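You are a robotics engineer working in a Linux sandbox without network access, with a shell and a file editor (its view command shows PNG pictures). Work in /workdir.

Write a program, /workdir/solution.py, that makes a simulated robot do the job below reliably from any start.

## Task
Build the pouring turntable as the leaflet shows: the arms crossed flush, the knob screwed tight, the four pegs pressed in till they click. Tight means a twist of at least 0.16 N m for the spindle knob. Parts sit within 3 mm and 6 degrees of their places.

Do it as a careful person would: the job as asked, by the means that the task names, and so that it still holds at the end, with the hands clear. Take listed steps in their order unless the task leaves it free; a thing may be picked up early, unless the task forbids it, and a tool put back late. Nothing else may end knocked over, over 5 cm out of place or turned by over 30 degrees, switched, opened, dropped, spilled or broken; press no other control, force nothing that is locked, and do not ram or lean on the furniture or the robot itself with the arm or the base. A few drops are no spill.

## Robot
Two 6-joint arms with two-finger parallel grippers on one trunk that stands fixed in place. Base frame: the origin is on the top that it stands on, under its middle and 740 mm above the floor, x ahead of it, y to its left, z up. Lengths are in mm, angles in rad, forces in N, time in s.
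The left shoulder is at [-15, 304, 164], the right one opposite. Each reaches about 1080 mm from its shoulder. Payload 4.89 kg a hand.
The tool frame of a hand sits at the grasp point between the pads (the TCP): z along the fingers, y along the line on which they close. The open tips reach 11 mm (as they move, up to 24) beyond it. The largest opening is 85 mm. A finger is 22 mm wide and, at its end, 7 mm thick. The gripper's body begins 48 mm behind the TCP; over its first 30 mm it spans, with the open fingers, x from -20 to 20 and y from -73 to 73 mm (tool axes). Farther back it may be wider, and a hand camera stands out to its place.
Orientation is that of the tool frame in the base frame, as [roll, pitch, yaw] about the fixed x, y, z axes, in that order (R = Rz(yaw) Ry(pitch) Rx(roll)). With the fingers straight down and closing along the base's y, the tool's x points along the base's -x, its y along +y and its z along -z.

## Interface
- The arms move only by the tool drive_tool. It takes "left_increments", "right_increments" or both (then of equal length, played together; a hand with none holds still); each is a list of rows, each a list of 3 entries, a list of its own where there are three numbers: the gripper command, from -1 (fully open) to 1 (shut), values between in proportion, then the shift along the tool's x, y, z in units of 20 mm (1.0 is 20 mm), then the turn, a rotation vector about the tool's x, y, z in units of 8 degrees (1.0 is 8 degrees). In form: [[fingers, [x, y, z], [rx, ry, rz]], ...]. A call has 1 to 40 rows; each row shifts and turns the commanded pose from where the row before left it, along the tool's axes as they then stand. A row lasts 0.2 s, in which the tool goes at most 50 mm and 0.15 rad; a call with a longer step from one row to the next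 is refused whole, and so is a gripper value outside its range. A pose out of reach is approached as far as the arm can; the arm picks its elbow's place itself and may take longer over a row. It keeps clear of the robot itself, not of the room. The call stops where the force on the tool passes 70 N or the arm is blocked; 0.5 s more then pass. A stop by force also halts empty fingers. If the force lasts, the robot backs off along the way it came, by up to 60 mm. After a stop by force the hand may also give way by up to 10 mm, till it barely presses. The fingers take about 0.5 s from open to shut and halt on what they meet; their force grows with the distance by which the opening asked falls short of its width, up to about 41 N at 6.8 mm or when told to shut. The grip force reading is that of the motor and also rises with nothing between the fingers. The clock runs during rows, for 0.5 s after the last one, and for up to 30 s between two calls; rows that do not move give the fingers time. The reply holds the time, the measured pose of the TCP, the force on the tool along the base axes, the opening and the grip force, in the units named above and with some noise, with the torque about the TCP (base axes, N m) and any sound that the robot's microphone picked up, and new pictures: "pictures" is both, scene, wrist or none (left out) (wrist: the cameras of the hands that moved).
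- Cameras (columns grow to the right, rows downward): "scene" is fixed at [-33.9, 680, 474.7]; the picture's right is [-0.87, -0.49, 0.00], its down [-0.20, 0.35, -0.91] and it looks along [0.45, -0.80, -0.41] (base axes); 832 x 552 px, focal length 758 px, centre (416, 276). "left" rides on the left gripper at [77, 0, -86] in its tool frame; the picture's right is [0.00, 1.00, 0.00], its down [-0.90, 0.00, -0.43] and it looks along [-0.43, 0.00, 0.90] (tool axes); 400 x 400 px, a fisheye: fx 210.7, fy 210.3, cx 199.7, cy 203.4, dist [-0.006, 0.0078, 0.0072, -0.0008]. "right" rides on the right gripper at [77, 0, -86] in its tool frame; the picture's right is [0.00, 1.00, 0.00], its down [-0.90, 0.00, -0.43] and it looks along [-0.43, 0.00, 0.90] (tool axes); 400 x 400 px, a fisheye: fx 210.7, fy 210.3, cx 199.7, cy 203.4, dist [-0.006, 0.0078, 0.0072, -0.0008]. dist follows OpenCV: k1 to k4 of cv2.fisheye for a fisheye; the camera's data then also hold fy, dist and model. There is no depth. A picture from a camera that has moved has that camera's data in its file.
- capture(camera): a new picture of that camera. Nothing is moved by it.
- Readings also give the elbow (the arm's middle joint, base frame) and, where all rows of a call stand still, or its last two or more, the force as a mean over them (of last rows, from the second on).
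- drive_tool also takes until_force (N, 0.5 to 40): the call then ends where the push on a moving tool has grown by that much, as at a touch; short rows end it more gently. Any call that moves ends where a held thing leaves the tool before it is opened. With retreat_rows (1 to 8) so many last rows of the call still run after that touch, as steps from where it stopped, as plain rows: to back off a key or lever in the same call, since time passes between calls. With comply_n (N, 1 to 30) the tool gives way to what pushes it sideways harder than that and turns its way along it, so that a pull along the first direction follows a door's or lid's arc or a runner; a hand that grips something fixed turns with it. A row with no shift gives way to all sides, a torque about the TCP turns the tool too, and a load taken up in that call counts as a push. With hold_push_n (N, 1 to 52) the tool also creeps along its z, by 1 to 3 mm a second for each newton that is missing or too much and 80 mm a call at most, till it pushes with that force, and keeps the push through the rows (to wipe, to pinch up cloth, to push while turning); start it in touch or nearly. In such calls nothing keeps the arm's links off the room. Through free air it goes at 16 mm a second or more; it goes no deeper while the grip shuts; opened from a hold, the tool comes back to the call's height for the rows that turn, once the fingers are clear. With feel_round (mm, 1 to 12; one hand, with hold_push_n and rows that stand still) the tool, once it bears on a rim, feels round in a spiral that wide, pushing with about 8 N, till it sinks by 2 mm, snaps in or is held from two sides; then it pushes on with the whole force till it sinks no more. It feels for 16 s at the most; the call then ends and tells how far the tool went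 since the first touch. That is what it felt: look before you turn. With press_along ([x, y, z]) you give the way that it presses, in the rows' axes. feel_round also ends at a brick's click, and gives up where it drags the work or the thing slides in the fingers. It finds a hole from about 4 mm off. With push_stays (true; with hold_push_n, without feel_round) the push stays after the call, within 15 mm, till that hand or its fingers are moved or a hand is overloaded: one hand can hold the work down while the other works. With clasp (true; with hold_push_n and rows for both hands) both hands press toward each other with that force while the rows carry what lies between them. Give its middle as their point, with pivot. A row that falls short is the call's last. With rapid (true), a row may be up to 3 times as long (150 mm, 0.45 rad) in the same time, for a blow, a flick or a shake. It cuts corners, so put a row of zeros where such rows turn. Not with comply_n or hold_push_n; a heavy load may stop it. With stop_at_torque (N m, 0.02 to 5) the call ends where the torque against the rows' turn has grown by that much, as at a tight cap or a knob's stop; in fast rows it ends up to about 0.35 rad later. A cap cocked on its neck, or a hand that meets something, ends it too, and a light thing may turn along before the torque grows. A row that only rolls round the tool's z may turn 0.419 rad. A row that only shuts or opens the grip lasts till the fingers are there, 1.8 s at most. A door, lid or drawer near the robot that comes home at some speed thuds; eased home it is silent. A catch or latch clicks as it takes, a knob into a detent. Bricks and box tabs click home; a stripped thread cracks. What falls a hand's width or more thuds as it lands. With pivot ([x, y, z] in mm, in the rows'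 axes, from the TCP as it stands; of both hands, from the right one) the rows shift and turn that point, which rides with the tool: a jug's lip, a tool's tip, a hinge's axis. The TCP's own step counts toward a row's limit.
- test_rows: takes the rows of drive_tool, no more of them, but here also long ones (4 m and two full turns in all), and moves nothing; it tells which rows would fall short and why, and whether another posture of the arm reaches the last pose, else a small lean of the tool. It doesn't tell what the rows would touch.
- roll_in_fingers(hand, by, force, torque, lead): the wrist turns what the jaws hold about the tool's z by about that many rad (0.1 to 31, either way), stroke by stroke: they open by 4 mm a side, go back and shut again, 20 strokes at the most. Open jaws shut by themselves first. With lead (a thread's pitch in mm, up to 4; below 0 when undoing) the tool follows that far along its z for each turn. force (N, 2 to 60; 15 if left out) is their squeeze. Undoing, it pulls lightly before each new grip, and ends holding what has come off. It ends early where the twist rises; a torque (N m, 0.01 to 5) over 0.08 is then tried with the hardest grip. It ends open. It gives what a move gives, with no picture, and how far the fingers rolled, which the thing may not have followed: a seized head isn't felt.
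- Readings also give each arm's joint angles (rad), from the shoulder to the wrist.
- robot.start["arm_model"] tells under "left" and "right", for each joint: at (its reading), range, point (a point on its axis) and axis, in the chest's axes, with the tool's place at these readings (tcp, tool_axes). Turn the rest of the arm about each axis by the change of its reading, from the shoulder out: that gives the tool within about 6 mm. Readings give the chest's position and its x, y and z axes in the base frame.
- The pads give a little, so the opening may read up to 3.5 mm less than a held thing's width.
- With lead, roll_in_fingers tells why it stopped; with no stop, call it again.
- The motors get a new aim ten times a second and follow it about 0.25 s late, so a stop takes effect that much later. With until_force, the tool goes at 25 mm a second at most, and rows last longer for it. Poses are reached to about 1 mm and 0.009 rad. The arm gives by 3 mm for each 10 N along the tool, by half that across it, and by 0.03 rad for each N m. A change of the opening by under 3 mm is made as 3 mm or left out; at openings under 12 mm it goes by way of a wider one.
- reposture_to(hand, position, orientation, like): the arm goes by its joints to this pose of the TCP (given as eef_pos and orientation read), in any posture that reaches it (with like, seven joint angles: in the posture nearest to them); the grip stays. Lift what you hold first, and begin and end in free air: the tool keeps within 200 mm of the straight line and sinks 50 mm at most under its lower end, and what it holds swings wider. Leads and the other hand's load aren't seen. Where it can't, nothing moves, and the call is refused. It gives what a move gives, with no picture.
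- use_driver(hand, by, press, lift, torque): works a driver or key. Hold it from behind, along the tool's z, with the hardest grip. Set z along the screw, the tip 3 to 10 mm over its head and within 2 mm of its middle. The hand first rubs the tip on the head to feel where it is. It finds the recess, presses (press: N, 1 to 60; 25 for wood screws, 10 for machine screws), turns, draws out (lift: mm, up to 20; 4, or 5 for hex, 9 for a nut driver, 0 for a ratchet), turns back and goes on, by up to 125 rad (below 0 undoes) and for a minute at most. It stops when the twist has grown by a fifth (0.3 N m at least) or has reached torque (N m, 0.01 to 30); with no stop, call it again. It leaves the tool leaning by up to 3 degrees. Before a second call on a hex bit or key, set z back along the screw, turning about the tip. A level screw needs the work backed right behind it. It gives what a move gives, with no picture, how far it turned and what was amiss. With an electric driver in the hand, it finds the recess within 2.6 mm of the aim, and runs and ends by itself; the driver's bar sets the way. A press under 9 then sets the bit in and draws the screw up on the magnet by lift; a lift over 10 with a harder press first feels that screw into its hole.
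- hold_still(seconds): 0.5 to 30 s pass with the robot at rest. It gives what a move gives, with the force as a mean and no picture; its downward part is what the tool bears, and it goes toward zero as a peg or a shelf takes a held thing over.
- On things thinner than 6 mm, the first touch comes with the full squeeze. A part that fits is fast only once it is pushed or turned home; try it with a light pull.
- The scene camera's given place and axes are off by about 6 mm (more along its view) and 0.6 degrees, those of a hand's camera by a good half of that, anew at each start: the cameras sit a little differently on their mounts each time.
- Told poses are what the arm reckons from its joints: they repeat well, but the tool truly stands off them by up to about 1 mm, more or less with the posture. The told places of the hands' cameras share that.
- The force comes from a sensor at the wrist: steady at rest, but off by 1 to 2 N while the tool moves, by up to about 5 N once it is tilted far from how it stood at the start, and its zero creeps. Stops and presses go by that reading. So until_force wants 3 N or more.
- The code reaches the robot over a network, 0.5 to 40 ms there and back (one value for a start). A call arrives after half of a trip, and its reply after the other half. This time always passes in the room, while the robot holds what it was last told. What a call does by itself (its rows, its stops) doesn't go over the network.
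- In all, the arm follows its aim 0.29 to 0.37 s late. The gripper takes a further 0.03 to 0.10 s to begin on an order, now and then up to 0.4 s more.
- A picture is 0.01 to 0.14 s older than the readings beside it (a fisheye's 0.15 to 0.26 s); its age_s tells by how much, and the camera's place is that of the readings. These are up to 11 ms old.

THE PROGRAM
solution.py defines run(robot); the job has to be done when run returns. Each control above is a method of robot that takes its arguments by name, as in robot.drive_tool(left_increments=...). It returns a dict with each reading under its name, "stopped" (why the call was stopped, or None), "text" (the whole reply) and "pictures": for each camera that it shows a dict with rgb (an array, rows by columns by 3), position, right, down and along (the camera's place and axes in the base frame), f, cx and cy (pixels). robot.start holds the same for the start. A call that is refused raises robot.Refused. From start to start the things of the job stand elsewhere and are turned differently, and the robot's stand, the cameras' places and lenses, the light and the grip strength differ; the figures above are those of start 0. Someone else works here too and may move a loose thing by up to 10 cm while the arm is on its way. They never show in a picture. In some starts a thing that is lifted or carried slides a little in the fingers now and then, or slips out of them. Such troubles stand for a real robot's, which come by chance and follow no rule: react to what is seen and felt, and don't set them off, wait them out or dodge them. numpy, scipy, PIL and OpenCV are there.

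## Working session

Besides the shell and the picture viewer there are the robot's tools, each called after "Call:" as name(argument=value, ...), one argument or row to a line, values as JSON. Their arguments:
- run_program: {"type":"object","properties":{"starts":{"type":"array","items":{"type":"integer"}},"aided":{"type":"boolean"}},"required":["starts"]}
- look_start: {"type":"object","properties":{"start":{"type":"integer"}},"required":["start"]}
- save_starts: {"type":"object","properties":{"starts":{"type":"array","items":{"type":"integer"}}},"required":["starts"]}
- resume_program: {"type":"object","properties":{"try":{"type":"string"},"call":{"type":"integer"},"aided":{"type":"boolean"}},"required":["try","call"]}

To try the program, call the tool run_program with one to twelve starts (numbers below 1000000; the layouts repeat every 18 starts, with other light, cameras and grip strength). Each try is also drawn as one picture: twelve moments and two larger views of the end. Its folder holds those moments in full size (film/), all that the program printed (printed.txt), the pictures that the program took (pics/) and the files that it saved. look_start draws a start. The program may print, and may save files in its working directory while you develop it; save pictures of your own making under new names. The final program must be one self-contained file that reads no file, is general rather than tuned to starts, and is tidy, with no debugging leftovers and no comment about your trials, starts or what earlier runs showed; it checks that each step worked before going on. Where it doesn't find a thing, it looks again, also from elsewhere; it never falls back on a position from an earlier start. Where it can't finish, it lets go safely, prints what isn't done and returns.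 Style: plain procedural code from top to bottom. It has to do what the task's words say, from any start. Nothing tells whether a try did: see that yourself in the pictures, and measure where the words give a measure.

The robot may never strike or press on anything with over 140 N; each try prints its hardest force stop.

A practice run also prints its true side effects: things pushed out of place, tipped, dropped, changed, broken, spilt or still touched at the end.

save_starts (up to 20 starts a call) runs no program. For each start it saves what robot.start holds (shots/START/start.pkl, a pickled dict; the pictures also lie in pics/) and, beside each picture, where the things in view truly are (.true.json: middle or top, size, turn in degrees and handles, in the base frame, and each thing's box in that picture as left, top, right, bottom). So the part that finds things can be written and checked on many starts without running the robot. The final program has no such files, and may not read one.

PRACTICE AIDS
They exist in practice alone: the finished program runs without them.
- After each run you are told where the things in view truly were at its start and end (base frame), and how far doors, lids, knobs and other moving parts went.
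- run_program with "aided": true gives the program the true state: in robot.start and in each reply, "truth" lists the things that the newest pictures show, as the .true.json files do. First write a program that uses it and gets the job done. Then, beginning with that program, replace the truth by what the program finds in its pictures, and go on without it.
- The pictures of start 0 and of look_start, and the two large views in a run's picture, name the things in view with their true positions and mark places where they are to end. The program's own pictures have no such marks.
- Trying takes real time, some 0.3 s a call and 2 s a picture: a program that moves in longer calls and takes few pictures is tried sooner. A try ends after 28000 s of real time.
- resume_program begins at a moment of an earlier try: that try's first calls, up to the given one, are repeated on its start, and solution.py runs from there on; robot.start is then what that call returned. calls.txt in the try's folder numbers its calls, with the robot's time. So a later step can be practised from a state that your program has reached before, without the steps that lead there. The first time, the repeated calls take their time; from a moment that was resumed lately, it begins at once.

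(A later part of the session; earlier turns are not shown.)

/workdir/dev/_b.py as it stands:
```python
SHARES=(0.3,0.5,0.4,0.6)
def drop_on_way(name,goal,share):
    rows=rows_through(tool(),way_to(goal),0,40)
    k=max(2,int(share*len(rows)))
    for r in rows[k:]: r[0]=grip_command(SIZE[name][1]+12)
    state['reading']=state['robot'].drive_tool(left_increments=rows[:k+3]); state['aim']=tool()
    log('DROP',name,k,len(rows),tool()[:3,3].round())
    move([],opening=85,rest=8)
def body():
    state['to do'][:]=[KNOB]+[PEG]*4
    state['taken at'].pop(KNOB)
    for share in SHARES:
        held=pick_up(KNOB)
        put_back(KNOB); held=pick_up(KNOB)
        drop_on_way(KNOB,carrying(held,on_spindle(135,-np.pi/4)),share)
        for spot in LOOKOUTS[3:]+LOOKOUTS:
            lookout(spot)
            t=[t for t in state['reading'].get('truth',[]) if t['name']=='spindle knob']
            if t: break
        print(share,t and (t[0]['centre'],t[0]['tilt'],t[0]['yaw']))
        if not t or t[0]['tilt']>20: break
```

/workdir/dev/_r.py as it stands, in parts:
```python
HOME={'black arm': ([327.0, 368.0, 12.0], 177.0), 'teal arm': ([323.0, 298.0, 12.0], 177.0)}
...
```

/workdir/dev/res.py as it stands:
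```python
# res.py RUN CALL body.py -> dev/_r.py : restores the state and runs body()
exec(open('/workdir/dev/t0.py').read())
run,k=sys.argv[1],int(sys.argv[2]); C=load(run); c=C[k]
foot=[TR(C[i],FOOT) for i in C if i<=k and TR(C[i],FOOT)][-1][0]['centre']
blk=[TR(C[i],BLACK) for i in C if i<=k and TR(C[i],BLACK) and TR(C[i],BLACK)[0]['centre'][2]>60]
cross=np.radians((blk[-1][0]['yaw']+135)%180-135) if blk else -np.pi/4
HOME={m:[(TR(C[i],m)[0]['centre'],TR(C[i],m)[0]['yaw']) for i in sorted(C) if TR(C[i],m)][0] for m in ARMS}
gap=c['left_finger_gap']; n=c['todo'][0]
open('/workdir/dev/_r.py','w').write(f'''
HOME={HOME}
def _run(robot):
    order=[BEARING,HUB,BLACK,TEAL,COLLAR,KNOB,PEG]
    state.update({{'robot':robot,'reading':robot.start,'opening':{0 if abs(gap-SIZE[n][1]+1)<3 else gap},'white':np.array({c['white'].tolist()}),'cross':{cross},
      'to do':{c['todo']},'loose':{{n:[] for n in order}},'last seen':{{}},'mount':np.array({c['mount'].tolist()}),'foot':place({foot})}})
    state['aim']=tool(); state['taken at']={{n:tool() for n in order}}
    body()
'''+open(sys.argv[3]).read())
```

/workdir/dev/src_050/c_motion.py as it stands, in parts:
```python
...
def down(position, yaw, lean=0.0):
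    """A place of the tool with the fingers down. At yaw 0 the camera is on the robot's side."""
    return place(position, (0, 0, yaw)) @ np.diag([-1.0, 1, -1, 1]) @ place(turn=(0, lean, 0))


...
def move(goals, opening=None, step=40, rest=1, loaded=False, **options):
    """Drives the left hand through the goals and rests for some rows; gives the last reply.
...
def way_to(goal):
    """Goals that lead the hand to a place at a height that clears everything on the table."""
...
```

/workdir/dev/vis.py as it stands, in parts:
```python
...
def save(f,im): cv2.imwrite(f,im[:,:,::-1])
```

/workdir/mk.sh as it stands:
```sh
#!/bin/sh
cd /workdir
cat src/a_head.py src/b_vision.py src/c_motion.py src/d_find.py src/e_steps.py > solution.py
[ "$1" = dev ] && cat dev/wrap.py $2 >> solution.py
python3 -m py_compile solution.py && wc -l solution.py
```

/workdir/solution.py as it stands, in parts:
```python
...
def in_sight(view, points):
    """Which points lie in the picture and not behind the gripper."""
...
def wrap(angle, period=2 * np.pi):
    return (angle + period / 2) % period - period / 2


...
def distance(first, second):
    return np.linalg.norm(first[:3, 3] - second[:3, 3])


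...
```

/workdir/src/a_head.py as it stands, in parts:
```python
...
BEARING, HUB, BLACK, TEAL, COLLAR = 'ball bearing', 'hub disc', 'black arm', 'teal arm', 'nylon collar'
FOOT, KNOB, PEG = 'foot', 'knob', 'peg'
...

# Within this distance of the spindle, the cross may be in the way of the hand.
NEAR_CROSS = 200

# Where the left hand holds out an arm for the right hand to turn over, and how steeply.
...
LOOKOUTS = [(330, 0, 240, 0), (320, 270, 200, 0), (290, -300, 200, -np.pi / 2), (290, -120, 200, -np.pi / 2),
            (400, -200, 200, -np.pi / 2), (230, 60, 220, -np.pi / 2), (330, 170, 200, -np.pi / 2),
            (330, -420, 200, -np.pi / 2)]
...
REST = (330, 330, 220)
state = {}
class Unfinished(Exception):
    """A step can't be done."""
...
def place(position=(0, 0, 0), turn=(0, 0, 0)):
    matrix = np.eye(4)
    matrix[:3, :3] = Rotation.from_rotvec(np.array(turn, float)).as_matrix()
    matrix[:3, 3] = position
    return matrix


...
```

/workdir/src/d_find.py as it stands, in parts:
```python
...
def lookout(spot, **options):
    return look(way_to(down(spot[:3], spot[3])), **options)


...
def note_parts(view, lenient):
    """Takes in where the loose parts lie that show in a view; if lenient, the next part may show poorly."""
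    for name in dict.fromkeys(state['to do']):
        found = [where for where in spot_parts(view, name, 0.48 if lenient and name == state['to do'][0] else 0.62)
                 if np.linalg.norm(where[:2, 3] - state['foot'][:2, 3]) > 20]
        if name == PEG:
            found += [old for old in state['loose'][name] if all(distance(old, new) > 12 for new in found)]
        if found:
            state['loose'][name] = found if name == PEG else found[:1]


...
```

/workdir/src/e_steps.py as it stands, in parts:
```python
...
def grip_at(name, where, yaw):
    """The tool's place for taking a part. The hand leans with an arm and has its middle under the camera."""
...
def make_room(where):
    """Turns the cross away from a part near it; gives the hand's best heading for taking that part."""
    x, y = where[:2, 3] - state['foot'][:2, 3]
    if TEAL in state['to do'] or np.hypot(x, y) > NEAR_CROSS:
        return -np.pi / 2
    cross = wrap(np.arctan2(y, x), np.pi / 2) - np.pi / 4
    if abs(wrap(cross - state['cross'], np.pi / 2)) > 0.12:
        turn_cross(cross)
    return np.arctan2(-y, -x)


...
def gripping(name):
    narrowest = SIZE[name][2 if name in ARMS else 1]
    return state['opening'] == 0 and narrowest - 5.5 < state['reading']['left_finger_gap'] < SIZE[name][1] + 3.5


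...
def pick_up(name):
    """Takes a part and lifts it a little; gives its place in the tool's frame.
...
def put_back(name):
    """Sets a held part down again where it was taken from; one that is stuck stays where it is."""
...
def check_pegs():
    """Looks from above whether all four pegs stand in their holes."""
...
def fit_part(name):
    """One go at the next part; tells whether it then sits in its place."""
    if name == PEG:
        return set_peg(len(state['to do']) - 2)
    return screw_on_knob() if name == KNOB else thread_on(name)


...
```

Call:
resume_program(
  try="046_start1034",
  call=85,
  aided=true,
)

```text
start 1034: the program ran to its end; ended at 221 s after 24 calls; force stops 0; side effects: none; picture: runs/055_start1034/film.png
truly, at the start (base frame, mm): spindle foot middle [239.0, 12.0, 49.0], turned 144.0 degrees; ball bearing middle [200.0, -208.0, 10.0], turned 95.0 degrees; hub disc middle [214.0, -307.0, 12.0], turned 95.0 degrees; nylon collar middle [274.0, -201.0, 9.0], turned 95.0 degrees; black arm middle [327.0, 368.0, 12.0], turned 177.0 degrees; teal arm middle [323.0, 298.0, 12.0], turned 177.0 degrees; spindle knob middle [294.0, -300.0, 17.0], turned 95.0 degrees; canvas peg middle [347.0, -174.0, 24.0], turned 95.0 degrees; canvas peg middle [352.0, -224.0, 24.0], turned 95.0 degrees; canvas peg middle [357.0, -274.0, 24.0], turned 95.0 degrees; canvas peg middle [361.0, -324.0, 24.0], turned 95.0 degrees; turntable leaflet middle [542.0, -7.0, 133.0], turned -92.0 degrees; turntable parts tray middle [280.0, -256.0, 9.0], turned -85.0 degrees
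truly, at the end (base frame, mm): spindle foot middle [239.0, 12.0, 49.0], turned 144.0 degrees; ball bearing middle [239.0, 11.0, 40.0], turned 100.0 degrees; hub disc middle [239.0, 12.0, 54.0], turned 125.0 degrees; nylon collar middle [238.0, 12.0, 83.0], turned 96.0 degrees; black arm middle [239.0, 11.0, 70.0], turned 135.0 degrees; teal arm middle [239.0, 11.0, 70.0], turned -135.0 degrees; spindle knob middle [329.0, -277.0, 25.0], turned 104.0 degrees; canvas peg middle [347.0, -174.0, 24.0], turned 95.0 degrees; canvas peg middle [352.0, -224.0, 24.0], turned 95.0 degrees; canvas peg middle [357.0, -274.0, 24.0], turned 94.0 degrees; canvas peg middle [361.0, -324.0, 24.0], turned 95.0 degrees; turntable parts tray middle [280.0, -256.0, 9.0], turned -85.0 degrees; turntable leaflet middle [542.0, -7.0, 133.0], turned -92.0 degrees
0.3 ([329.0, -277.0, 25.0], 131, 104.0)
left ['knob', 'peg', 'peg', 'peg', 'peg'] clock 220.7 calls 24 pics 9
```

```bash
cd /workdir && cat > dev/b11.py <<'E'
def body():
    state['to do'][:]=[KNOB]+[PEG]*4
    state['taken at'][KNOB]=down((294,-300,39.5),-np.pi/2)
    state['last seen'][KNOB]=np.array((294,-300))
    try:
        print(any(fit_part(KNOB) for _ in range(6)))
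    except Unfinished as e:
        print(e)
        if gripping(KNOB): put_back(KNOB)
    move(way_to(down(REST, 0)))
E
python3 dev/res.py 046_start1034 85 dev/b11.py && ./mk.sh dev dev/_r.py
```

```text
1354 solution.py
```

Call:
resume_program(
  try="055_start1034",
  call=109,
  aided=true,
)

```text
start 1034: the program ran to its end; ended at 330 s after 37 calls; force stops 0; side effects: none; picture: runs/056_start1034/film.png
truly, at the start (base frame, mm): spindle foot middle [239.0, 12.0, 49.0], turned 144.0 degrees; ball bearing middle [200.0, -208.0, 10.0], turned 95.0 degrees; hub disc middle [214.0, -307.0, 12.0], turned 95.0 degrees; nylon collar middle [274.0, -201.0, 9.0], turned 95.0 degrees; black arm middle [327.0, 368.0, 12.0], turned 177.0 degrees; teal arm middle [323.0, 298.0, 12.0], turned 177.0 degrees; spindle knob middle [294.0, -300.0, 17.0], turned 95.0 degrees; canvas peg middle [347.0, -174.0, 24.0], turned 95.0 degrees; canvas peg middle [352.0, -224.0, 24.0], turned 95.0 degrees; canvas peg middle [357.0, -274.0, 24.0], turned 95.0 degrees; canvas peg middle [361.0, -324.0, 24.0], turned 95.0 degrees; turntable leaflet middle [542.0, -7.0, 133.0], turned -92.0 degrees; turntable parts tray middle [280.0, -256.0, 9.0], turned -85.0 degrees
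truly, at the end (base frame, mm): spindle foot middle [239.0, 12.0, 49.0], turned 144.0 degrees; ball bearing middle [239.0, 11.0, 40.0], turned 100.0 degrees; hub disc middle [239.0, 12.0, 54.0], turned 125.0 degrees; nylon collar middle [238.0, 12.0, 83.0], turned 96.0 degrees; black arm middle [239.0, 11.0, 70.0], turned 135.0 degrees; teal arm middle [239.0, 11.0, 70.0], turned -135.0 degrees; spindle knob middle [329.0, -277.0, 25.0], turned 104.0 degrees; canvas peg middle [347.0, -174.0, 24.0], turned 95.0 degrees; canvas peg middle [352.0, -224.0, 24.0], turned 95.0 degrees; canvas peg middle [357.0, -274.0, 24.0], turned 94.0 degrees; canvas peg middle [361.0, -324.0, 24.0], turned 95.0 degrees; turntable arms tray middle [325.0, 333.0, 6.0], turned -93.0 degrees; yellow t-shirt middle [265.0, 605.0, 22.0], its own corners (two of the hem, then the upper outer ends) [[316.0, 628.0, 3.0], [261.0, 599.0, 2.0], [233.0, 667.0, 1.0], [309.0, 490.0, 1.0]], the middle of its top edge [220.0, 570.0, 2.0], 22% lying open; turntable leaflet middle [542.0, -7.0, 133.0], turned -92.0 degrees
the knob can't be picked up
left ['knob', 'peg', 'peg', 'peg', 'peg'] clock 329.8 calls 37 pics 24
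```

```bash
cd /workdir && grep -v "spot_parts" runs/056_start1034/log.txt | cut -c1-200 | head -60; ls runs/056_start1034/pics | head -20
```

```text
>> fit_part [knob]
  >> screw_on_knob []
    >> pick_up [knob]
        #1 drive [7, 'wrist'] t223 [290.0, -299.9, 199.7] y-89.9 F[-0.2, 0.8, -0.4] gap84.8
             fit fit_in_plane knob [<332.5,-276.3,16.5 h8.1 t0.0>, 0.71] col 0.85
             fit loose knob [<333.9,-276.4,12.1 h9.7 t11.2>, 0.93] col 0.85
      == find_part [knob] -> <333.9,-276.4,12.1 h9.7 t11.2>
      >> reach_round [knob, <333.9,-276.4,12.1 h9.7 t11.2>, []]
          #2 test_rows every row is in reach
        == choose_yaw [knob, <333.9,-276.4,12.1 h9.7 t11.2>, []] -> -2.36
        #3 drive [11, 'wrist'] t227 [334.0, -276.5, 80.3] y-135.2 F[-0.4, 0.4, -0.3] gap51.8
             truth knob [329.0, -277.0, 25.0] yaw 104.0 tilt 131 in tool [-4.  -3.  55.3]
           fit fit_in_plane knob [<329.4,-278.1,12.1 h25.4 t11.2>, 0.30] col 0.88
           fit fit_loose knob [<332.3,-276.2,20.2 h50.8 t22.7>, 0.61] col 0.75
           fit loose knob [<329.4,-278.1,12.1 h25.4 t11.2>, 0.30] col 0.88
      << reach_round  -> None
        #4 drive [11, 'wrist'] t232 [289.9, -299.6, 200.0] y-90.0 F[0.2, 0.4, -1.1] gap84.8
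             fit fit_in_plane knob [<332.7,-276.7,16.5 h7.0 t0.0>, 0.77] col 0.86
             fit loose knob [<334.1,-276.7,12.7 h9.8 t10.6>, 0.89] col 0.91
      == find_part [knob] -> <334.1,-276.7,12.7 h9.8 t10.6>
      >> reach_round [knob, <334.1,-276.7,12.7 h9.8 t10.6>, []]
          #5 test_rows every row is in reach
        == choose_yaw [knob, <334.1,-276.7,12.7 h9.8 t10.6>, []] -> -2.36
        #6 drive [11, 'wrist'] t236 [334.4, -276.7, 80.2] y-134.8 F[0.0, 0.2, -0.3] gap51.8
             truth knob [329.0, -277.0, 25.0] yaw 104.0 tilt 131 in tool [-4.  -3.6 55.2]
           fit fit_in_plane knob [<331.4,-277.0,12.7 h9.6 t10.6>, 0.36] col 0.84
           fit fit_loose knob [<332.0,-276.8,18.7 h51.5 t18.2>, 0.54] col 0.85
           fit loose knob [<331.4,-277.0,12.7 h9.6 t10.6>, 0.36] col 0.84
      << reach_round  -> None
        #7 drive [11, 'wrist'] t241 [289.8, -300.5, 200.3] y-90.2 F[0.1, 0.2, -1.0] gap84.8
             fit fit_in_plane knob [<332.8,-276.8,16.5 h9.3 t0.0>, 0.73] col 0.89
             fit loose knob [<334.2,-276.7,12.3 h11.5 t11.5>, 0.88] col 0.96
      == find_part [knob] -> <334.2,-276.7,12.3 h11.5 t11.5>
      >> reach_round [knob, <334.2,-276.7,12.3 h11.5 t11.5>, []]
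          #8 test_rows every row is in reach
        == choose_yaw [knob, <334.2,-276.7,12.3 h11.5 t11.5>, []] -> -2.36
        #9 drive [11, 'wrist'] t245 [334.2, -276.0, 79.3] y-134.7 F[-0.6, 0.3, -0.4] gap51.8
             truth knob [329.0, -277.0, 25.0] yaw 104.0 tilt 131 in tool [-4.3 -2.8 54.3]
           fit fit_in_plane knob [<329.5,-278.6,12.3 h10.8 t11.5>, 0.36] col 0.87
           fit fit_loose knob [<332.6,-277.1,18.9 h50.1 t17.8>, 0.59] col 0.81
           fit loose knob [<329.5,-278.6,12.3 h10.8 t11.5>, 0.36] col 0.87
      << reach_round  -> None
        #10 drive [11, 'wrist'] t250 [289.7, -300.0, 200.1] y-90.1 F[-0.3, 0.2, -1.0] gap84.8
             fit fit_in_plane knob [<332.3,-276.9,16.5 h14.8 t0.0>, 0.75] col 0.88
             fit loose knob [<334.1,-276.9,12.6 h14.7 t9.3>, 0.95] col 0.90
      == find_part [knob] -> <334.1,-276.9,12.6 h14.7 t9.3>
      >> reach_round [knob, <334.1,-276.9,12.6 h14.7 t9.3>, []]
          #11 test_rows every row is in reach
        == choose_yaw [knob, <334.1,-276.9,12.6 h14.7 t9.3>, []] -> -2.36
        #12 drive [11, 'wrist'] t254 [333.8, -276.6, 80.2] y-134.8 F[-0.4, 0.2, -0.2] gap51.8
             truth knob [329.0, -277.0, 25.0] yaw 104.0 tilt 131 in tool [-3.7 -3.  55.2]
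           fit fit_in_plane knob [<330.0,-278.1,12.6 h53.0 t9.3>, 0.39] col 0.84
           fit fit_loose knob [<328.8,-277.1,15.2 h86.2 t26.5>, 0.54] col 0.76
           fit loose knob [<330.0,-278.1,12.6 h53.0 t9.3>, 0.39] col 0.84
      << reach_round  -> None
        #13 drive [11, 'wrist'] t259 [289.6, -300.4, 199.5] y-90.1 F[0.2, 0.4, -0.9] gap84.8
             fit fit_in_plane knob [<332.6,-276.6,16.5 h13.2 t0.0>, 0.79] col 0.80
             fit loose knob [<333.7,-276.6,12.9 h11.2 t11.2>, 0.95] col 0.87
      == find_part [knob] -> <333.7,-276.6,12.9 h11.2 t11.2>
      >> reach_round [knob, <333.7,-276.6,12.9 h11.2 t11.2>, []]
139_left.json
139_left.png
140_left.json
140_left.png
143_left.json
143_left.png
144_left.json
144_left.png
146_left.json
146_left.png
147_left.json
147_left.png
150_left.json
150_left.png
151_left.json
151_left.png
153_left.json
153_left.png
155_left.json
155_left.png
```

```bash
cd /workdir && python3 -c "
from PIL import Image
a=[Image.open('runs/056_start1034/pics/%d_left.png'%i).resize((700,700),Image.BICUBIC) for i in (139,140)]
o=Image.new('RGB',(1400,700)); [o.paste(x,(700*i,0)) for i,x in enumerate(a)]; o.save('dev/o.png')"
```

```text
(no output)
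```

View /workdir/dev/o.png

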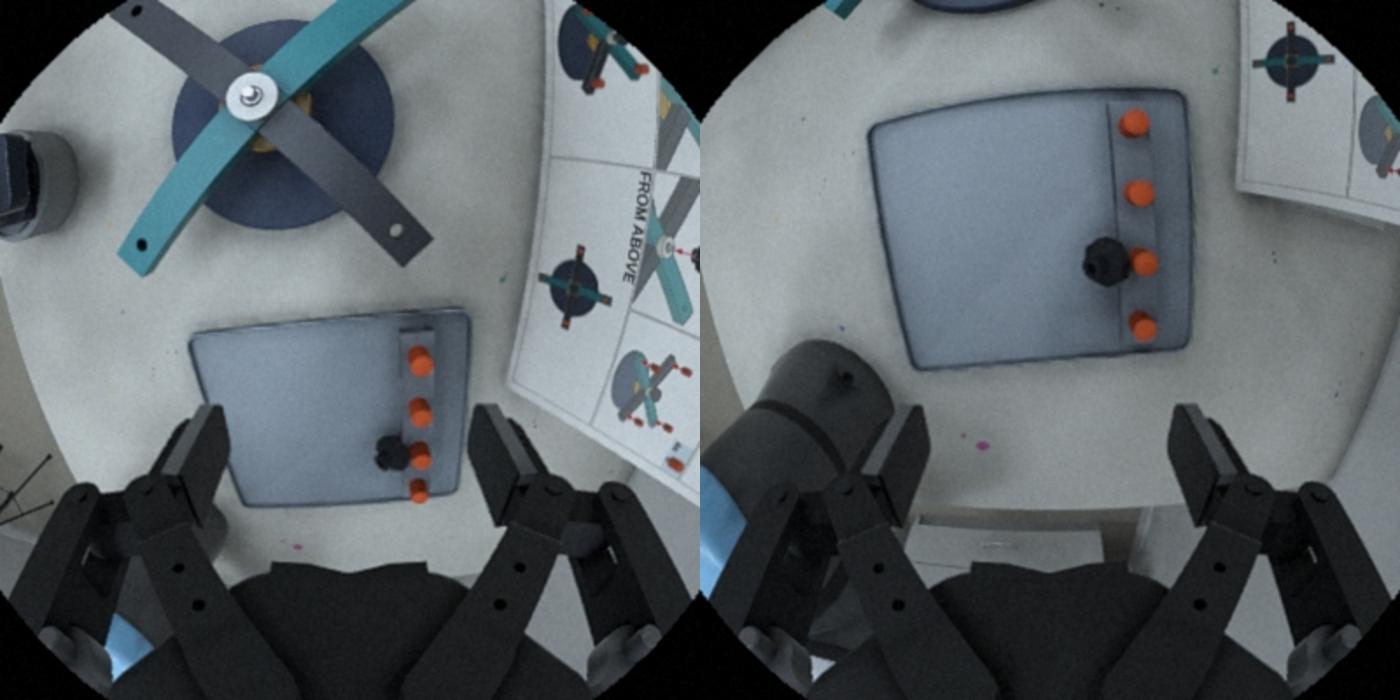

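```bash
cd /workdir && ./mk.sh dev
```

```text
1336 solution.py
```

Call:
run_program(
  starts=[122,75,101],
  aided=true,
)

```text
start 122: the program ran to its end; ended at 648 s after 236 calls; force stops 0; side effects: none; picture: runs/057_start122/film.png
truly, at the start (base frame, mm): spindle foot middle [324.0, 39.0, 49.0], turned 108.0 degrees; ball bearing middle [203.0, -194.0, 10.0], turned 97.0 degrees; hub disc middle [220.0, -292.0, 12.0], turned 97.0 degrees; nylon collar middle [277.0, -185.0, 9.0], turned 97.0 degrees; black arm middle [317.0, 332.0, 12.0], turned -180.0 degrees; teal arm middle [317.0, 262.0, 12.0], turned -180.0 degrees; spindle knob middle [299.0, -283.0, 17.0], turned 97.0 degrees; canvas peg middle [349.0, -156.0, 24.0], turned 97.0 degrees; canvas peg middle [355.0, -206.0, 24.0], turned 97.0 degrees; canvas peg middle [361.0, -255.0, 24.0], turned 97.0 degrees; canvas peg middle [367.0, -305.0, 24.0], turned 97.0 degrees; turntable leaflet middle [571.0, -62.0, 133.0], turned -87.0 degrees; turntable parts tray middle [284.0, -239.0, 9.0], turned -83.0 degrees; turntable arms tray middle [317.0, 297.0, 6.0], turned -90.0 degrees
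truly, at the end (base frame, mm): spindle foot middle [323.0, 40.0, 49.0], turned 108.0 degrees; ball bearing middle [323.0, 40.0, 40.0], turned 96.0 degrees; hub disc middle [324.0, 40.0, 54.0], turned 128.0 degrees; nylon collar middle [323.0, 40.0, 83.0], turned 108.0 degrees; black arm middle [324.0, 40.0, 70.0], turned 142.0 degrees; teal arm middle [323.0, 40.0, 70.0], turned -128.0 degrees; spindle knob middle [323.0, 40.0, 101.0], turned 151.0 degrees; canvas peg middle [236.0, 110.0, 84.0], turned 116.0 degrees; canvas peg middle [393.0, 128.0, 84.0], turned -122.0 degrees; canvas peg middle [412.0, -30.0, 84.0], turned 149.0 degrees; canvas peg middle [253.0, -48.0, 84.0], turned 58.0 degrees; turntable arms tray middle [317.0, 297.0, 6.0], turned -90.0 degrees; yellow t-shirt middle [265.0, 605.0, 22.0], its own corners (two of the hem, then the upper outer ends) [[315.0, 629.0, 3.0], [261.0, 599.0, 2.0], [232.0, 667.0, 1.0], [309.0, 490.0, 1.0]], the middle of its top edge [219.0, 570.0, 2.0], 22% lying open
left [] clock 648.4 calls 236 pics 73

start 75: the program ran to its end; ended at 602 s after 233 calls; force stops 0; side effects: none; picture: runs/057_start75/film.png
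truly, at the start (base frame, mm): spindle foot middle [334.0, 1.0, 49.0], turned 102.0 degrees; ball bearing middle [219.0, -234.0, 10.0], turned 98.0 degrees; hub disc middle [238.0, -332.0, 12.0], turned 98.0 degrees; nylon collar middle [293.0, -223.0, 9.0], turned 98.0 degrees; black arm middle [314.0, 307.0, 12.0], turned -179.0 degrees; teal arm middle [315.0, 237.0, 12.0], turned -179.0 degrees; spindle knob middle [317.0, -320.0, 17.0], turned 98.0 degrees; canvas peg middle [364.0, -192.0, 24.0], turned 98.0 degrees; canvas peg middle [371.0, -241.0, 24.0], turned 98.0 degrees; canvas peg middle [379.0, -291.0, 24.0], turned 98.0 degrees; canvas peg middle [386.0, -340.0, 24.0], turned 98.0 degrees; turntable leaflet middle [580.0, 52.0, 133.0], turned -90.0 degrees; turntable parts tray middle [301.0, -277.0, 9.0], turned -82.0 degrees; turntable arms tray middle [315.0, 272.0, 6.0], turned -89.0 degrees
truly, at the end (base frame, mm): spindle foot middle [333.0, 2.0, 49.0], turned 102.0 degrees; ball bearing middle [333.0, 2.0, 40.0], turned 97.0 degrees; hub disc middle [333.0, 2.0, 54.0], turned 116.0 degrees; nylon collar middle [333.0, 1.0, 83.0], turned 113.0 degrees; black arm middle [333.0, 1.0, 70.0], turned 143.0 degrees; teal arm middle [333.0, 1.0, 70.0], turned -127.0 degrees; spindle knob middle [333.0, 2.0, 101.0], turned -1.0 degrees; canvas peg middle [424.0, -66.0, 84.0], turned -37.0 degrees; canvas peg middle [243.0, 69.0, 85.0], turned -53.0 degrees; canvas peg middle [400.0, 91.0, 84.0], turned -118.0 degrees; canvas peg middle [266.0, -89.0, 84.0], turned 62.0 degrees; turntable arms tray middle [315.0, 272.0, 6.0], turned -89.0 degrees; turntable leaflet middle [580.0, 52.0, 133.0], turned -90.0 degrees
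left [] clock 602.5 calls 233 pics 69

start 101: the program ran to its end; ended at 575 s after 231 calls; force stops 0; side effects: none; picture: runs/057_start101/film.png
truly, at the start (base frame, mm): spindle foot middle [285.0, -21.0, 49.0], turned -1.0 degrees; ball bearing middle [196.0, -235.0, 10.0], turned 95.0 degrees; hub disc middle [209.0, -334.0, 12.0], turned 95.0 degrees; nylon collar middle [270.0, -228.0, 9.0], turned 95.0 degrees; black arm middle [327.0, 320.0, 12.0], turned 172.0 degrees; teal arm middle [317.0, 251.0, 12.0], turned 172.0 degrees; spindle knob middle [289.0, -327.0, 17.0], turned 95.0 degrees; canvas peg middle [343.0, -202.0, 24.0], turned 95.0 degrees; canvas peg middle [348.0, -252.0, 24.0], turned 95.0 degrees; canvas peg middle [352.0, -302.0, 24.0], turned 95.0 degrees; canvas peg middle [356.0, -352.0, 24.0], turned 95.0 degrees; turntable leaflet middle [599.0, 15.0, 133.0], turned -90.0 degrees; turntable parts tray middle [275.0, -283.0, 9.0], turned -85.0 degrees; dial tray middle [517.0, 35.0, 665.0], turned -90.0 degrees; clock movement middle [404.0, 35.0, 671.0], turned -90.0 degrees; turntable arms tray middle [322.0, 286.0, 6.0], turned -98.0 degrees
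truly, at the end (base frame, mm): spindle foot middle [284.0, -20.0, 49.0], turned -1.0 degrees; hub disc middle [284.0, -20.0, 54.0], turned 132.0 degrees; black arm middle [285.0, -20.0, 70.0], turned 149.0 degrees; teal arm middle [284.0, -20.0, 70.0], turned -121.0 degrees; spindle knob middle [284.0, -20.0, 101.0], turned 149.0 degrees; canvas peg middle [226.0, -117.0, 84.0], turned -134.0 degrees; canvas peg middle [341.0, 76.0, 84.0], turned -116.0 degrees; canvas peg middle [188.0, 38.0, 84.0], turned -51.0 degrees; canvas peg middle [381.0, -78.0, 85.0], turned 156.0 degrees; turntable arms tray middle [322.0, 286.0, 6.0], turned -98.0 degrees; yellow t-shirt middle [265.0, 605.0, 22.0], its own corners (two of the hem, then the upper outer ends) [[315.0, 629.0, 3.0], [261.0, 599.0, 2.0], [232.0, 667.0, 1.0], [309.0, 490.0, 1.0]], the middle of its top edge [219.0, 570.0, 2.0], 22% lying open; turntable leaflet middle [599.0, 15.0, 133.0], turned -90.0 degrees
left [] clock 575.2 calls 231 pics 69
```

```bash
cd /workdir && for s in 122 75 101; do echo == $s; grep -n ">> \(fit_part\|put_back\|turn_over\|stand_up\|turn_cross\|draw_clear\)\|False$\|None$" runs/057_start$s/log.txt | grep -v "see_arm\|calibrate" | cut -c1-150; done
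```

```text
== 122
17:>> fit_part [ball bearing]
74:>> fit_part [hub disc]
122:>> fit_part [black arm]
192:>> fit_part [teal arm]
258:>> fit_part [nylon collar]
306:>> fit_part [knob]
316:      << reach_round  -> None
401:>> fit_part [peg]
406:          >> turn_cross [-0.65]
413:          << turn_cross  -> None
470:>> fit_part [peg]
530:>> fit_part [peg]
592:>> fit_part [peg]
== 75
17:>> fit_part [ball bearing]
80:>> fit_part [hub disc]
128:>> fit_part [black arm]
198:>> fit_part [teal arm]
264:>> fit_part [nylon collar]
312:>> fit_part [knob]
359:>> fit_part [peg]
423:>> fit_part [peg]
484:>> fit_part [peg]
489:          >> turn_cross [-0.63]
496:          << turn_cross  -> None
550:>> fit_part [peg]
== 101
17:>> fit_part [ball bearing]
80:>> fit_part [hub disc]
134:>> fit_part [black arm]
192:>> fit_part [teal arm]
258:>> fit_part [nylon collar]
312:>> fit_part [knob]
359:>> fit_part [peg]
422:>> fit_part [peg]
482:>> fit_part [peg]
541:>> fit_part [peg]
546:          >> turn_cross [-0.47]
553:          << turn_cross  -> None
```

```bash
cd /workdir && sed -n 306,375p runs/057_start122/log.txt | cut -c1-220
```

```text
>> fit_part [knob]
  >> screw_on_knob []
    >> pick_up [knob]
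      == find_part [knob] -> <344.6,334.0,16.5 h19.6 t0.0>
      >> reach_round [knob, <344.6,334.0,16.5 h19.6 t0.0>, []]
          #93 test_rows every row is in reach
        == choose_yaw [knob, <344.6,334.0,16.5 h19.6 t0.0>, []] -> -1.57
        #94 drive [14, 'wrist'] t209 [344.5, 334.5, 82.8] y-89.9 F[-0.2, 0.0, 0.4] gap52.5
           fit fit_in_plane knob [<344.3,333.1,16.5 h37.2 t0.0>, 0.32] col 0.00
           fit loose knob [<344.3,333.1,16.5 h37.2 t0.0>, 0.32] col 0.00
      << reach_round  -> None
        #95 drive [17, 'wrist'] t213 [320.0, 269.2, 200.2] y0.0 F[-0.8, 0.3, 0.3] gap85.2
             fit fit_in_plane knob [<353.2,63.9,16.5 h11.1 t0.0>, 0.43] col 0.68
             fit fit_in_plane knob [<238.3,92.9,16.5 h15.9 t0.0>, 0.39] col 0.64
             fit fit_in_plane knob [<112.2,446.6,16.5 h11.1 t0.0>, 0.48] col 0.82
             fit fit_in_plane knob [<102.2,365.9,16.5 h15.4 t0.0>, 0.29] col 0.98
             fit fit_in_plane knob [<123.0,418.6,16.5 h20.0 t0.0>, 0.38] col 0.99
             fit fit_in_plane knob [<129.9,388.8,16.5 h-10.1 t0.0>, 0.25] col 1.00
        == spot_parts [view, knob, 0.62] -> []
        == spot_parts [view, peg, 0.62] -> []
        #96 drive [14, 'wrist'] t225 [329.8, 170.6, 200.3] y-89.9 F[-0.4, -0.1, 0.3] gap85.2
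             fit fit_in_plane knob [<128.3,358.3,16.5 h0.0 t0.0>, 0.00] col 0.40
             fit fit_in_plane knob [<307.2,5.3,16.5 h3.0 t0.0>, 0.32] col 0.50
             fit fit_in_plane knob [<321.9,70.7,16.5 h-0.6 t0.0>, 0.36] col 0.84
             fit fit_in_plane knob [<222.2,91.4,16.5 h15.8 t0.0>, 0.43] col 0.07
             fit fit_in_plane knob [<290.6,65.7,16.5 h8.5 t0.0>, 0.45] col 0.81
             fit fit_in_plane knob [<264.7,85.3,16.5 h-6.4 t0.0>, 0.23] col 0.60
        == spot_parts [view, knob, 0.62] -> []
        == spot_parts [view, peg, 0.62] -> []
        #97 drive [6, 'wrist'] t233 [229.9, 60.1, 220.4] y-90.3 F[-0.1, 0.2, 0.1] gap85.2
             fit fit_in_plane knob [<416.6,-57.7,16.5 h19.5 t0.0>, 0.41] col 1.00
             fit fit_in_plane knob [<381.6,-18.0,16.5 h9.2 t0.0>, 0.29] col 0.98
             fit fit_in_plane knob [<319.6,26.9,16.5 h27.9 t0.0>, 0.39] col 0.41
             fit fit_in_plane knob [<244.8,119.3,16.5 h-3.7 t0.0>, 0.30] col 0.78
             fit fit_in_plane knob [<257.3,102.1,16.5 h-0.7 t0.0>, 0.39] col 0.76
             fit fit_in_plane knob [<301.6,104.6,16.5 h3.4 t0.0>, 0.36] col 0.91
        == spot_parts [view, knob, 0.62] -> []
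        == spot_parts [view, peg, 0.62] -> []
        #98 drive [14, 'wrist'] t245 [330.0, 0.4, 239.1] y0.2 F[-0.5, -0.5, 0.1] gap85.2
             fit fit_in_plane knob [<439.7,-53.6,16.5 h-7.2 t0.0>, 0.46] col 0.93
             fit fit_in_plane knob [<424.3,-38.5,16.5 h33.1 t0.0>, 0.34] col 1.00
             fit fit_in_plane knob [<499.7,17.3,16.5 h13.0 t0.0>, 0.41] col 0.71
             fit fit_in_plane knob [<356.0,16.4,16.5 h-13.3 t0.0>, 0.38] col 0.88
             fit fit_in_plane knob [<319.7,73.6,16.5 h30.0 t0.0>, 0.36] col 0.84
             fit fit_in_plane knob [<240.0,145.4,16.5 h19.3 t0.0>, 0.38] col 0.48
        == spot_parts [view, knob, 0.62] -> []
        == spot_parts [view, peg, 0.62] -> [<348.9,-156.3,24.0 h0.0 t0.0>, <355.0,-205.4,24.0 h0.0 t0.0>]
        #99 drive [14, 'wrist'] t258 [290.0, -120.5, 200.4] y-90.0 F[-0.1, -0.3, 0.7] gap85.2
             fit fit_in_plane knob [<299.0,-283.0,16.5 h5.6 t0.0>, 1.00] col 0.93
        == spot_parts [view, knob, 0.62] -> [<299.0,-283.0,16.5 h5.6 t0.0>]
        == spot_parts [view, peg, 0.62] -> [<349.7,-156.4,24.0 h0.0 t0.0>, <355.4,-206.1,24.0 h0.0 t0.0>, <361.2,-256.0,24.0 h0.0 t0.0>]
      == find_part [knob] -> <299.0,-283.0,16.5 h5.6 t0.0>
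      >> reach_round [knob, <299.0,-283.0,16.5 h5.6 t0.0>, []]
          #100 test_rows every row is in reach
        == choose_yaw [knob, <299.0,-283.0,16.5 h5.6 t0.0>, []] -> -1.57
        #101 drive [10, 'wrist'] t261 [298.5, -283.1, 84.4] y-90.0 F[-0.8, -0.3, 0.1] gap52.5
             truth knob [299.0, -283.0, 17.0] yaw 97.0 tilt 0 in tool [ 0.3  0.5 67.4]
           fit fit_in_plane knob [<299.0,-282.3,16.5 h5.7 t0.0>, 0.98] col 0.97
           fit loose knob [<299.0,-282.3,16.5 h5.7 t0.0>, 0.98] col 0.97
        #102 drive [1] t262 [299.1, -282.2, 74.5] y-90.0 F[-0.1, -0.5, 0.4] gap52.5
        #103 drive [4, 8] t264 [299.3, -282.2, 38.5] y-90.0 F[-0.5, -0.4, 0.5] gap52.5
        #104 drive [2, 'wrist'] t265 [299.3, -282.2, 38.6] y-90.0 F[-0.4, -0.3, 0.6] gap52.5
             truth knob [299.0, -283.0, 17.0] yaw 97.0 tilt 0 in tool [-0.7 -0.3 21.6]
           fit fit_in_plane knob [<299.2,-282.3,16.5 h7.7 t0.0>, 0.93] col 1.00
           fit loose knob [<299.2,-282.3,16.5 h7.7 t0.0>, 0.93] col 1.00
      << reach_round  -> <299.2,-282.3,16.5 h7.7 t0.0>
      #105 drive [4, 'wrist'] t267 [299.3, -282.2, 38.9] y-90.0 F[-0.5, -0.4, 0.6] gap37.2
           truth knob [299.0, -283.0, 17.0] yaw 97.0 tilt 1 in tool [-0.8 -0.3 21.9]
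         fit fit_in_plane knob [<299.1,-282.4,16.5 h5.7 t0.0>, 0.87] col 1.00
         fit fit_in_plane knob [<299.1,-282.4,16.5 h5.7 t0.0>, 0.87] col 1.00
```

```bash
cd /workdir && python3 - <<'E'
p='src/d_find.py'; s=open(p).read()
old="""            found += [old for old in state['loose'][name] if all(distance(old, new) > 12 for new in found)]
        if found:
            state['loose'][name] = found if name == PEG else found[:1]
"""
new="""            state['loose'][name] = found + [old for old in noted if all(distance(old, new) > 12 for new in found)]
        elif found and all(in_sight(view, old[:3, 3]) for old in noted):
            state['loose'][name] = found[:1]
"""
assert old in s
s=s.replace(old,new)
s=s.replace("""    for name in dict.fromkeys(state['to do']):
        found =""","""    for name in dict.fromkeys(state['to do']):
        noted = state['loose'][name]
        found =""")
open(p,'w').write(s)
p='src/e_steps.py'; s=open(p).read()
s=s.replace("""    if abs(wrap(cross - state['cross'], np.pi / 2)) > 0.12:
        turn_cross""","""    if np.hypot(x, y) < UNDER_CROSS and abs(wrap(cross - state['cross'], np.pi / 2)) > 0.12:
        turn_cross""")
open(p,'w').write(s)
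p='src/a_head.py'; s=open(p).read()
s=s.replace("""# Within this distance of the spindle, the cross may be in the way of the hand.
NEAR_CROSS = 200
""","""# Within these distances of the spindle, the hand has to face the cross, and the cross has to be turned away.
NEAR_CROSS = 200
UNDER_CROSS = 165
""")
open(p,'w').write(s)
E
grep -n "def note_parts" -A14 src/d_find.py; ./mk.sh; awk 'length>120' solution.py; python3 -m pyflakes solution.py 2>&1 | head; python3 - <<'E'
import re
s=open('/workdir/solution.py').read()
for n in re.findall(r'^def (\w+)',s,re.M)+re.findall(r'^([A-Z_]+) =',s,re.M):
    if len(re.findall(r'\b'+n+r'\b',s))<2: print('unused',n)
E
```

```text
100:def note_parts(view, lenient):
101-    """Takes in where the loose parts lie that show in a view; if lenient, the next part may show poorly."""
102-    for name in dict.fromkeys(state['to do']):
103-        noted = state['loose'][name]
104-        found = [where for where in spot_parts(view, name, 0.48 if lenient and name == state['to do'][0] else 0.62)
105-                 if np.linalg.norm(where[:2, 3] - state['foot'][:2, 3]) > 20]
106-        if name == PEG:
107-            state['loose'][name] = found + [old for old in noted if all(distance(old, new) > 12 for new in found)]
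108-        elif found and all(in_sight(view, old[:3, 3]) for old in noted):
109-            state['loose'][name] = found[:1]
110-
111-
112-def find_part(name):
113-    """Takes a part's place from the notes, or else looks for it, beginning near where it was last seen."""
114-    near = state['last seen'].get(name, LOOKOUTS[1 if name in ARMS else 2][:2])
1268 solution.py
python3.13: No module named pyflakes
```

```bash
cd /workdir && cat > dev/b12.py <<'E'
def body():
    state['to do'][:]=[n for n in state['to do'] if n==PEG]
    state['taken at'][BLACK]=grip_at(BLACK,place(HOME[BLACK][0]),wrap(np.radians(HOME[BLACK][1]),np.pi))
    state['taken at'].pop(PEG)
    note_parts(lookout(LOOKOUTS[2],opening=85),False)
    for (dx,dy),yaw in DROPS:
        held=pick_up(PEG)
        p=state['foot'][:2,3]+(dx,dy)
        move(way_to(down((*p,150),yaw))+[down((*p,130),yaw,0.5)])
        move([],opening=85,rest=8)
        move([down((*p,170),yaw)])
    seen={}
    for spot in LOOKOUTS[:6]:
        lookout(spot)
        for t in state['reading'].get('truth',[]):
            if t['name']=='canvas peg': seen[tuple(np.round(np.array(t['centre'])/10))]=(t['centre'],t['tilt'],t['yaw'],round(np.linalg.norm(np.subtract(t['centre'][:2],state['foot'][:2,3]))))
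    print(state['foot'][:2,3],list(seen.values()))
    while state['to do']:
        if not any(fit_part(PEG) for _ in range(6)): raise Unfinished('peg')
        state['to do'].pop(0)
    check_pegs()
    move(way_to(down(REST, 0)))
E
(echo "DROPS=[((-10,-200),-1.0),((-120,-10),-2.0),((10,130),0.3)]"; cat dev/b12.py) > dev/_b.py; python3 dev/res.py 047_start88 115 dev/_b.py && ./mk.sh dev dev/_r.py
```

```text
1369 solution.py
```

Call:
resume_program(
  try="047_start88",
  call=115,
  aided=true,
)

```text
start 88: the program ran to its end; ended at 879 s after 233 calls; force stops 0; side effects: none; picture: runs/058_start88/film.png
truly, at the start (base frame, mm): spindle foot middle [340.0, 30.0, 49.0], turned -37.0 degrees; ball bearing middle [234.0, -230.0, 10.0], turned 97.0 degrees; hub disc middle [251.0, -329.0, 12.0], turned 97.0 degrees; nylon collar middle [309.0, -221.0, 9.0], turned 97.0 degrees; black arm middle [325.0, 343.0, 12.0], turned -178.0 degrees; teal arm middle [328.0, 273.0, 12.0], turned -178.0 degrees; spindle knob middle [330.0, -319.0, 17.0], turned 97.0 degrees; canvas peg middle [381.0, -192.0, 24.0], turned 97.0 degrees; canvas peg middle [387.0, -242.0, 24.0], turned 97.0 degrees; canvas peg middle [393.0, -292.0, 24.0], turned 97.0 degrees; canvas peg middle [399.0, -341.0, 24.0], turned 97.0 degrees; turntable leaflet middle [593.0, 22.0, 133.0], turned -90.0 degrees; turntable parts tray middle [315.0, -276.0, 9.0], turned -83.0 degrees; turntable arms tray middle [327.0, 308.0, 6.0], turned -88.0 degrees
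truly, at the end (base frame, mm): spindle foot middle [339.0, 30.0, 49.0], turned -37.0 degrees; hub disc middle [340.0, 31.0, 54.0], turned 134.0 degrees; nylon collar middle [339.0, 30.0, 83.0], turned 127.0 degrees; black arm middle [340.0, 30.0, 70.0], turned 154.0 degrees; teal arm middle [340.0, 30.0, 70.0], turned -116.0 degrees; spindle knob middle [339.0, 30.0, 101.0], turned 150.0 degrees; canvas peg middle [388.0, 132.0, 84.0], turned 72.0 degrees; canvas peg middle [291.0, -71.0, 84.0], turned -107.0 degrees; canvas peg middle [441.0, -19.0, 85.0], turned 1.0 degrees; canvas peg middle [239.0, 79.0, 85.0], turned -44.0 degrees; turntable arms tray middle [327.0, 308.0, 6.0], turned -88.0 degrees; yellow t-shirt middle [265.0, 605.0, 22.0], its own corners (two of the hem, then the upper outer ends) [[315.0, 629.0, 3.0], [261.0, 599.0, 2.0], [232.0, 667.0, 1.0], [309.0, 490.0, 1.0]], the middle of its top edge [219.0, 570.0, 2.0], 22% lying open; turntable leaflet middle [593.0, 22.0, 133.0], turned -90.0 degrees
[339.  30.] [([310.0, -139.0, 9.0], 90, -149.0, 171), ([191.0, -42.0, 9.0], 90, 157.0, 165), ([414.0, 179.0, 9.0], 90, -72.0, 167), ([399.0, -341.0, 24.0], 0, 97.0, 376)]
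left [] clock 878.8 calls 233 pics 52
```

```bash
cd /workdir && grep ">> \(fit_part\|put_back\|turn_over\|stand_up\|turn_cross\|draw_clear\|reach_round\)\|False$\|reach_round  -> \|stopped in" runs/058_start88/log.txt | grep -v "see_arm\|calibrate" | cut -c1-170
```

```text
  >> reach_round [peg, <380.8,-192.1,24.0 h0.0 t0.0>, []]
  << reach_round  -> <380.7,-192.7,24.0 h0.0 t0.0>
  >> reach_round [peg, <386.9,-241.9,24.0 h0.0 t0.0>, []]
  << reach_round  -> <386.7,-242.3,24.0 h0.0 t0.0>
  >> reach_round [peg, <392.9,-291.9,24.0 h0.0 t0.0>, []]
  << reach_round  -> <392.5,-291.8,24.0 h0.0 t0.0>
>> fit_part [peg]
      >> reach_round [peg, <399.1,-341.9,24.0 h0.0 t0.0>, []]
      << reach_round  -> <398.5,-341.5,24.0 h0.0 t0.0>
      #53 drive [5, 4] t510 [258.1, 110.7, 105.6] y109.9 F[-1.0, 1.3, 2.9] gap17.7 stopped in row 5 
>> fit_part [peg]
      >> reach_round [peg, <307.9,-139.9,16.1 h3.5 t26.5>, []]
      << reach_round  -> None
      >> reach_round [peg, <305.1,-131.1,9.0 h30.2 t89.2>, []]
          >> turn_cross [-0.99]
      << reach_round  -> <305.2,-131.4,9.0 h30.2 t89.2>
      >> stand_up [view, <305.2,-131.4,9.0 h30.2 t89.2>]
        #92 drive [9, 3] t596 [357.5, 362.2, 35.1] y90.0 F[1.0, -0.8, 1.8] gap17.7 stopped in row 9 
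      >> reach_round [peg, <357.0,344.1,21.0 h0.0 t0.0>, []]
      << reach_round  -> <357.4,344.0,21.0 h0.0 t0.0>
      #110 drive [5, 4] t630 [429.8, 98.9, 107.8] y36.9 F[0.2, -0.3, 2.1] gap17.7 stopped in row 4 
>> fit_part [peg]
      >> reach_round [peg, <401.4,180.9,19.4 h-3.7 t27.1>, []]
          >> turn_cross [-1.18]
      << reach_round  -> None
      >> reach_round [peg, <405.1,176.1,8.5 h107.1 t89.3>, []]
      << reach_round  -> <405.4,176.5,8.5 h107.1 t89.3>
      >> stand_up [view, <405.4,176.5,8.5 h107.1 t89.3>]
        #146 drive [8, 3] t706 [357.0, 362.5, 35.3] y89.7 F[1.3, -1.3, 1.5] gap17.7 stopped in row 8 
      >> reach_round [peg, <357.0,344.1,21.0 h0.0 t0.0>, []]
      << reach_round  -> <357.0,344.0,21.0 h0.0 t0.0>
      #165 drive [5, 4] t741 [385.1, -75.0, 106.9] y-66.4 F[-0.8, 0.3, 2.7] gap17.7 stopped in row 5 
>> fit_part [peg]
      >> reach_round [peg, <194.9,-30.5,19.4 h-1.0 t8.9>, []]
          >> turn_cross [-0.39]
      << reach_round  -> None
      >> reach_round [peg, <191.3,-42.4,8.3 h155.4 t90.3>, []]
      << reach_round  -> <191.2,-41.9,8.3 h155.4 t90.3>
      >> stand_up [view, <191.2,-41.9,8.3 h155.4 t90.3>]
        #202 drive [8, 3] t823 [356.7, 362.6, 36.3] y89.9 F[1.0, -1.4, 1.2] gap17.7 stopped in row 8 
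      >> reach_round [peg, <357.0,344.1,21.0 h0.0 t0.0>, []]
      << reach_round  -> <356.5,344.0,21.0 h0.0 t0.0>
      #221 drive [5, 4] t857 [290.6, -73.3, 105.6] y-115.2 F[-0.4, -0.1, 3.6] gap17.7 stopped in row 5 
```

```bash
cd /workdir && (echo "DROPS=[((-20,-250),-2.5),((0,-130),-1.57),((-75,0),-1.57)]"; cat dev/b12.py) | sed 's/^    while state\[.to do.\]:/    try:\n     while state["to do"]:/; s/^    check_pegs()/     check_pegs()\n    except Unfinished as e:\n        print(e)\n        if gripping(PEG): put_back(PEG)/' > dev/_b.py; tail -12 dev/_b.py; python3 dev/res.py 046_start1003 109 dev/_b.py && ./mk.sh dev dev/_r.py
```

```text
        for t in state['reading'].get('truth',[]):
            if t['name']=='canvas peg': seen[tuple(np.round(np.array(t['centre'])/10))]=(t['centre'],t['tilt'],t['yaw'],round(np.linalg.norm(np.subtract(t['centre'][:2],state['foot'][:2,3]))))
    print(state['foot'][:2,3],list(seen.values()))
    try:
     while state["to do"]:
        if not any(fit_part(PEG) for _ in range(6)): raise Unfinished('peg')
        state['to do'].pop(0)
     check_pegs()
    except Unfinished as e:
        print(e)
        if gripping(PEG): put_back(PEG)
    move(way_to(down(REST, 0)))
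1373 solution.py
```

Call:
resume_program(
  try="046_start1003",
  call=109,
  aided=true,
)

```text
start 1003: the program ran to its end; ended at 841 s after 224 calls; force stops 0; side effects: none; picture: runs/059_start1003/film.png
truly, at the start (base frame, mm): spindle foot middle [316.0, -13.0, 49.0], turned -147.0 degrees; ball bearing middle [218.0, -252.0, 10.0], turned 103.0 degrees; hub disc middle [246.0, -348.0, 12.0], turned 103.0 degrees; nylon collar middle [291.0, -235.0, 9.0], turned 103.0 degrees; black arm middle [324.0, 306.0, 12.0], turned 170.0 degrees; teal arm middle [311.0, 237.0, 12.0], turned 170.0 degrees; spindle knob middle [324.0, -330.0, 17.0], turned 103.0 degrees; canvas peg middle [359.0, -198.0, 24.0], turned 103.0 degrees; canvas peg middle [370.0, -247.0, 24.0], turned 103.0 degrees; canvas peg middle [382.0, -295.0, 24.0], turned 103.0 degrees; canvas peg middle [394.0, -344.0, 24.0], turned 103.0 degrees; turntable leaflet middle [598.0, 8.0, 133.0], turned -89.0 degrees; turntable parts tray middle [303.0, -288.0, 9.0], turned -77.0 degrees; turntable arms tray middle [317.0, 271.0, 6.0], turned -100.0 degrees
truly, at the end (base frame, mm): spindle foot middle [315.0, -12.0, 49.0], turned -147.0 degrees; ball bearing middle [315.0, -12.0, 40.0], turned 111.0 degrees; hub disc middle [315.0, -12.0, 54.0], turned 133.0 degrees; nylon collar middle [315.0, -12.0, 83.0], turned 135.0 degrees; black arm middle [316.0, -12.0, 70.0], turned 158.0 degrees; teal arm middle [315.0, -12.0, 70.0], turned -112.0 degrees; spindle knob middle [315.0, -12.0, 101.0], turned 158.0 degrees; canvas peg middle [212.0, 31.0, 84.0], turned 132.0 degrees; canvas peg middle [358.0, 92.0, 84.0], turned 77.0 degrees; canvas peg middle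 [273.0, -116.0, 84.0], turned 77.0 degrees; canvas peg middle [420.0, -54.0, 84.0], turned -63.0 degrees; turntable arms tray middle [318.0, 272.0, 6.0], turned -100.0 degrees; turntable leaflet middle [598.0, 8.0, 133.0], turned -89.0 degrees
[315. -12.] [([359.0, -198.0, 24.0], 0, 103.0, 191), ([311.0, -215.0, 13.0], 90, 180.0, 203), ([292.0, -263.0, 13.0], 90, 128.0, 252), ([217.0, -66.0, 9.0], 90, -31.0, 112)]
left [] clock 841.2 calls 224 pics 53
```

```bash
cd /workdir && ./mk.sh && awk 'length>120' solution.py; tail -5 solution.py; grep -n "print(" solution.py; cp solution.py dev/solution_060.py; rm -rf dev/src_060; cp -r src dev/src_060
```

```text
1268 solution.py
        if state['to do']:
            print(f"Still to fit: {', '.join(state['to do'])}.")
        if state['to do'] and gripping(state['to do'][0]):
            put_back(state['to do'][0])
    move(way_to(down(REST, 0)))
1263:        print(f'Not finished: {trouble}.')
1265:            print(f"Still to fit: {', '.join(state['to do'])}.")
```

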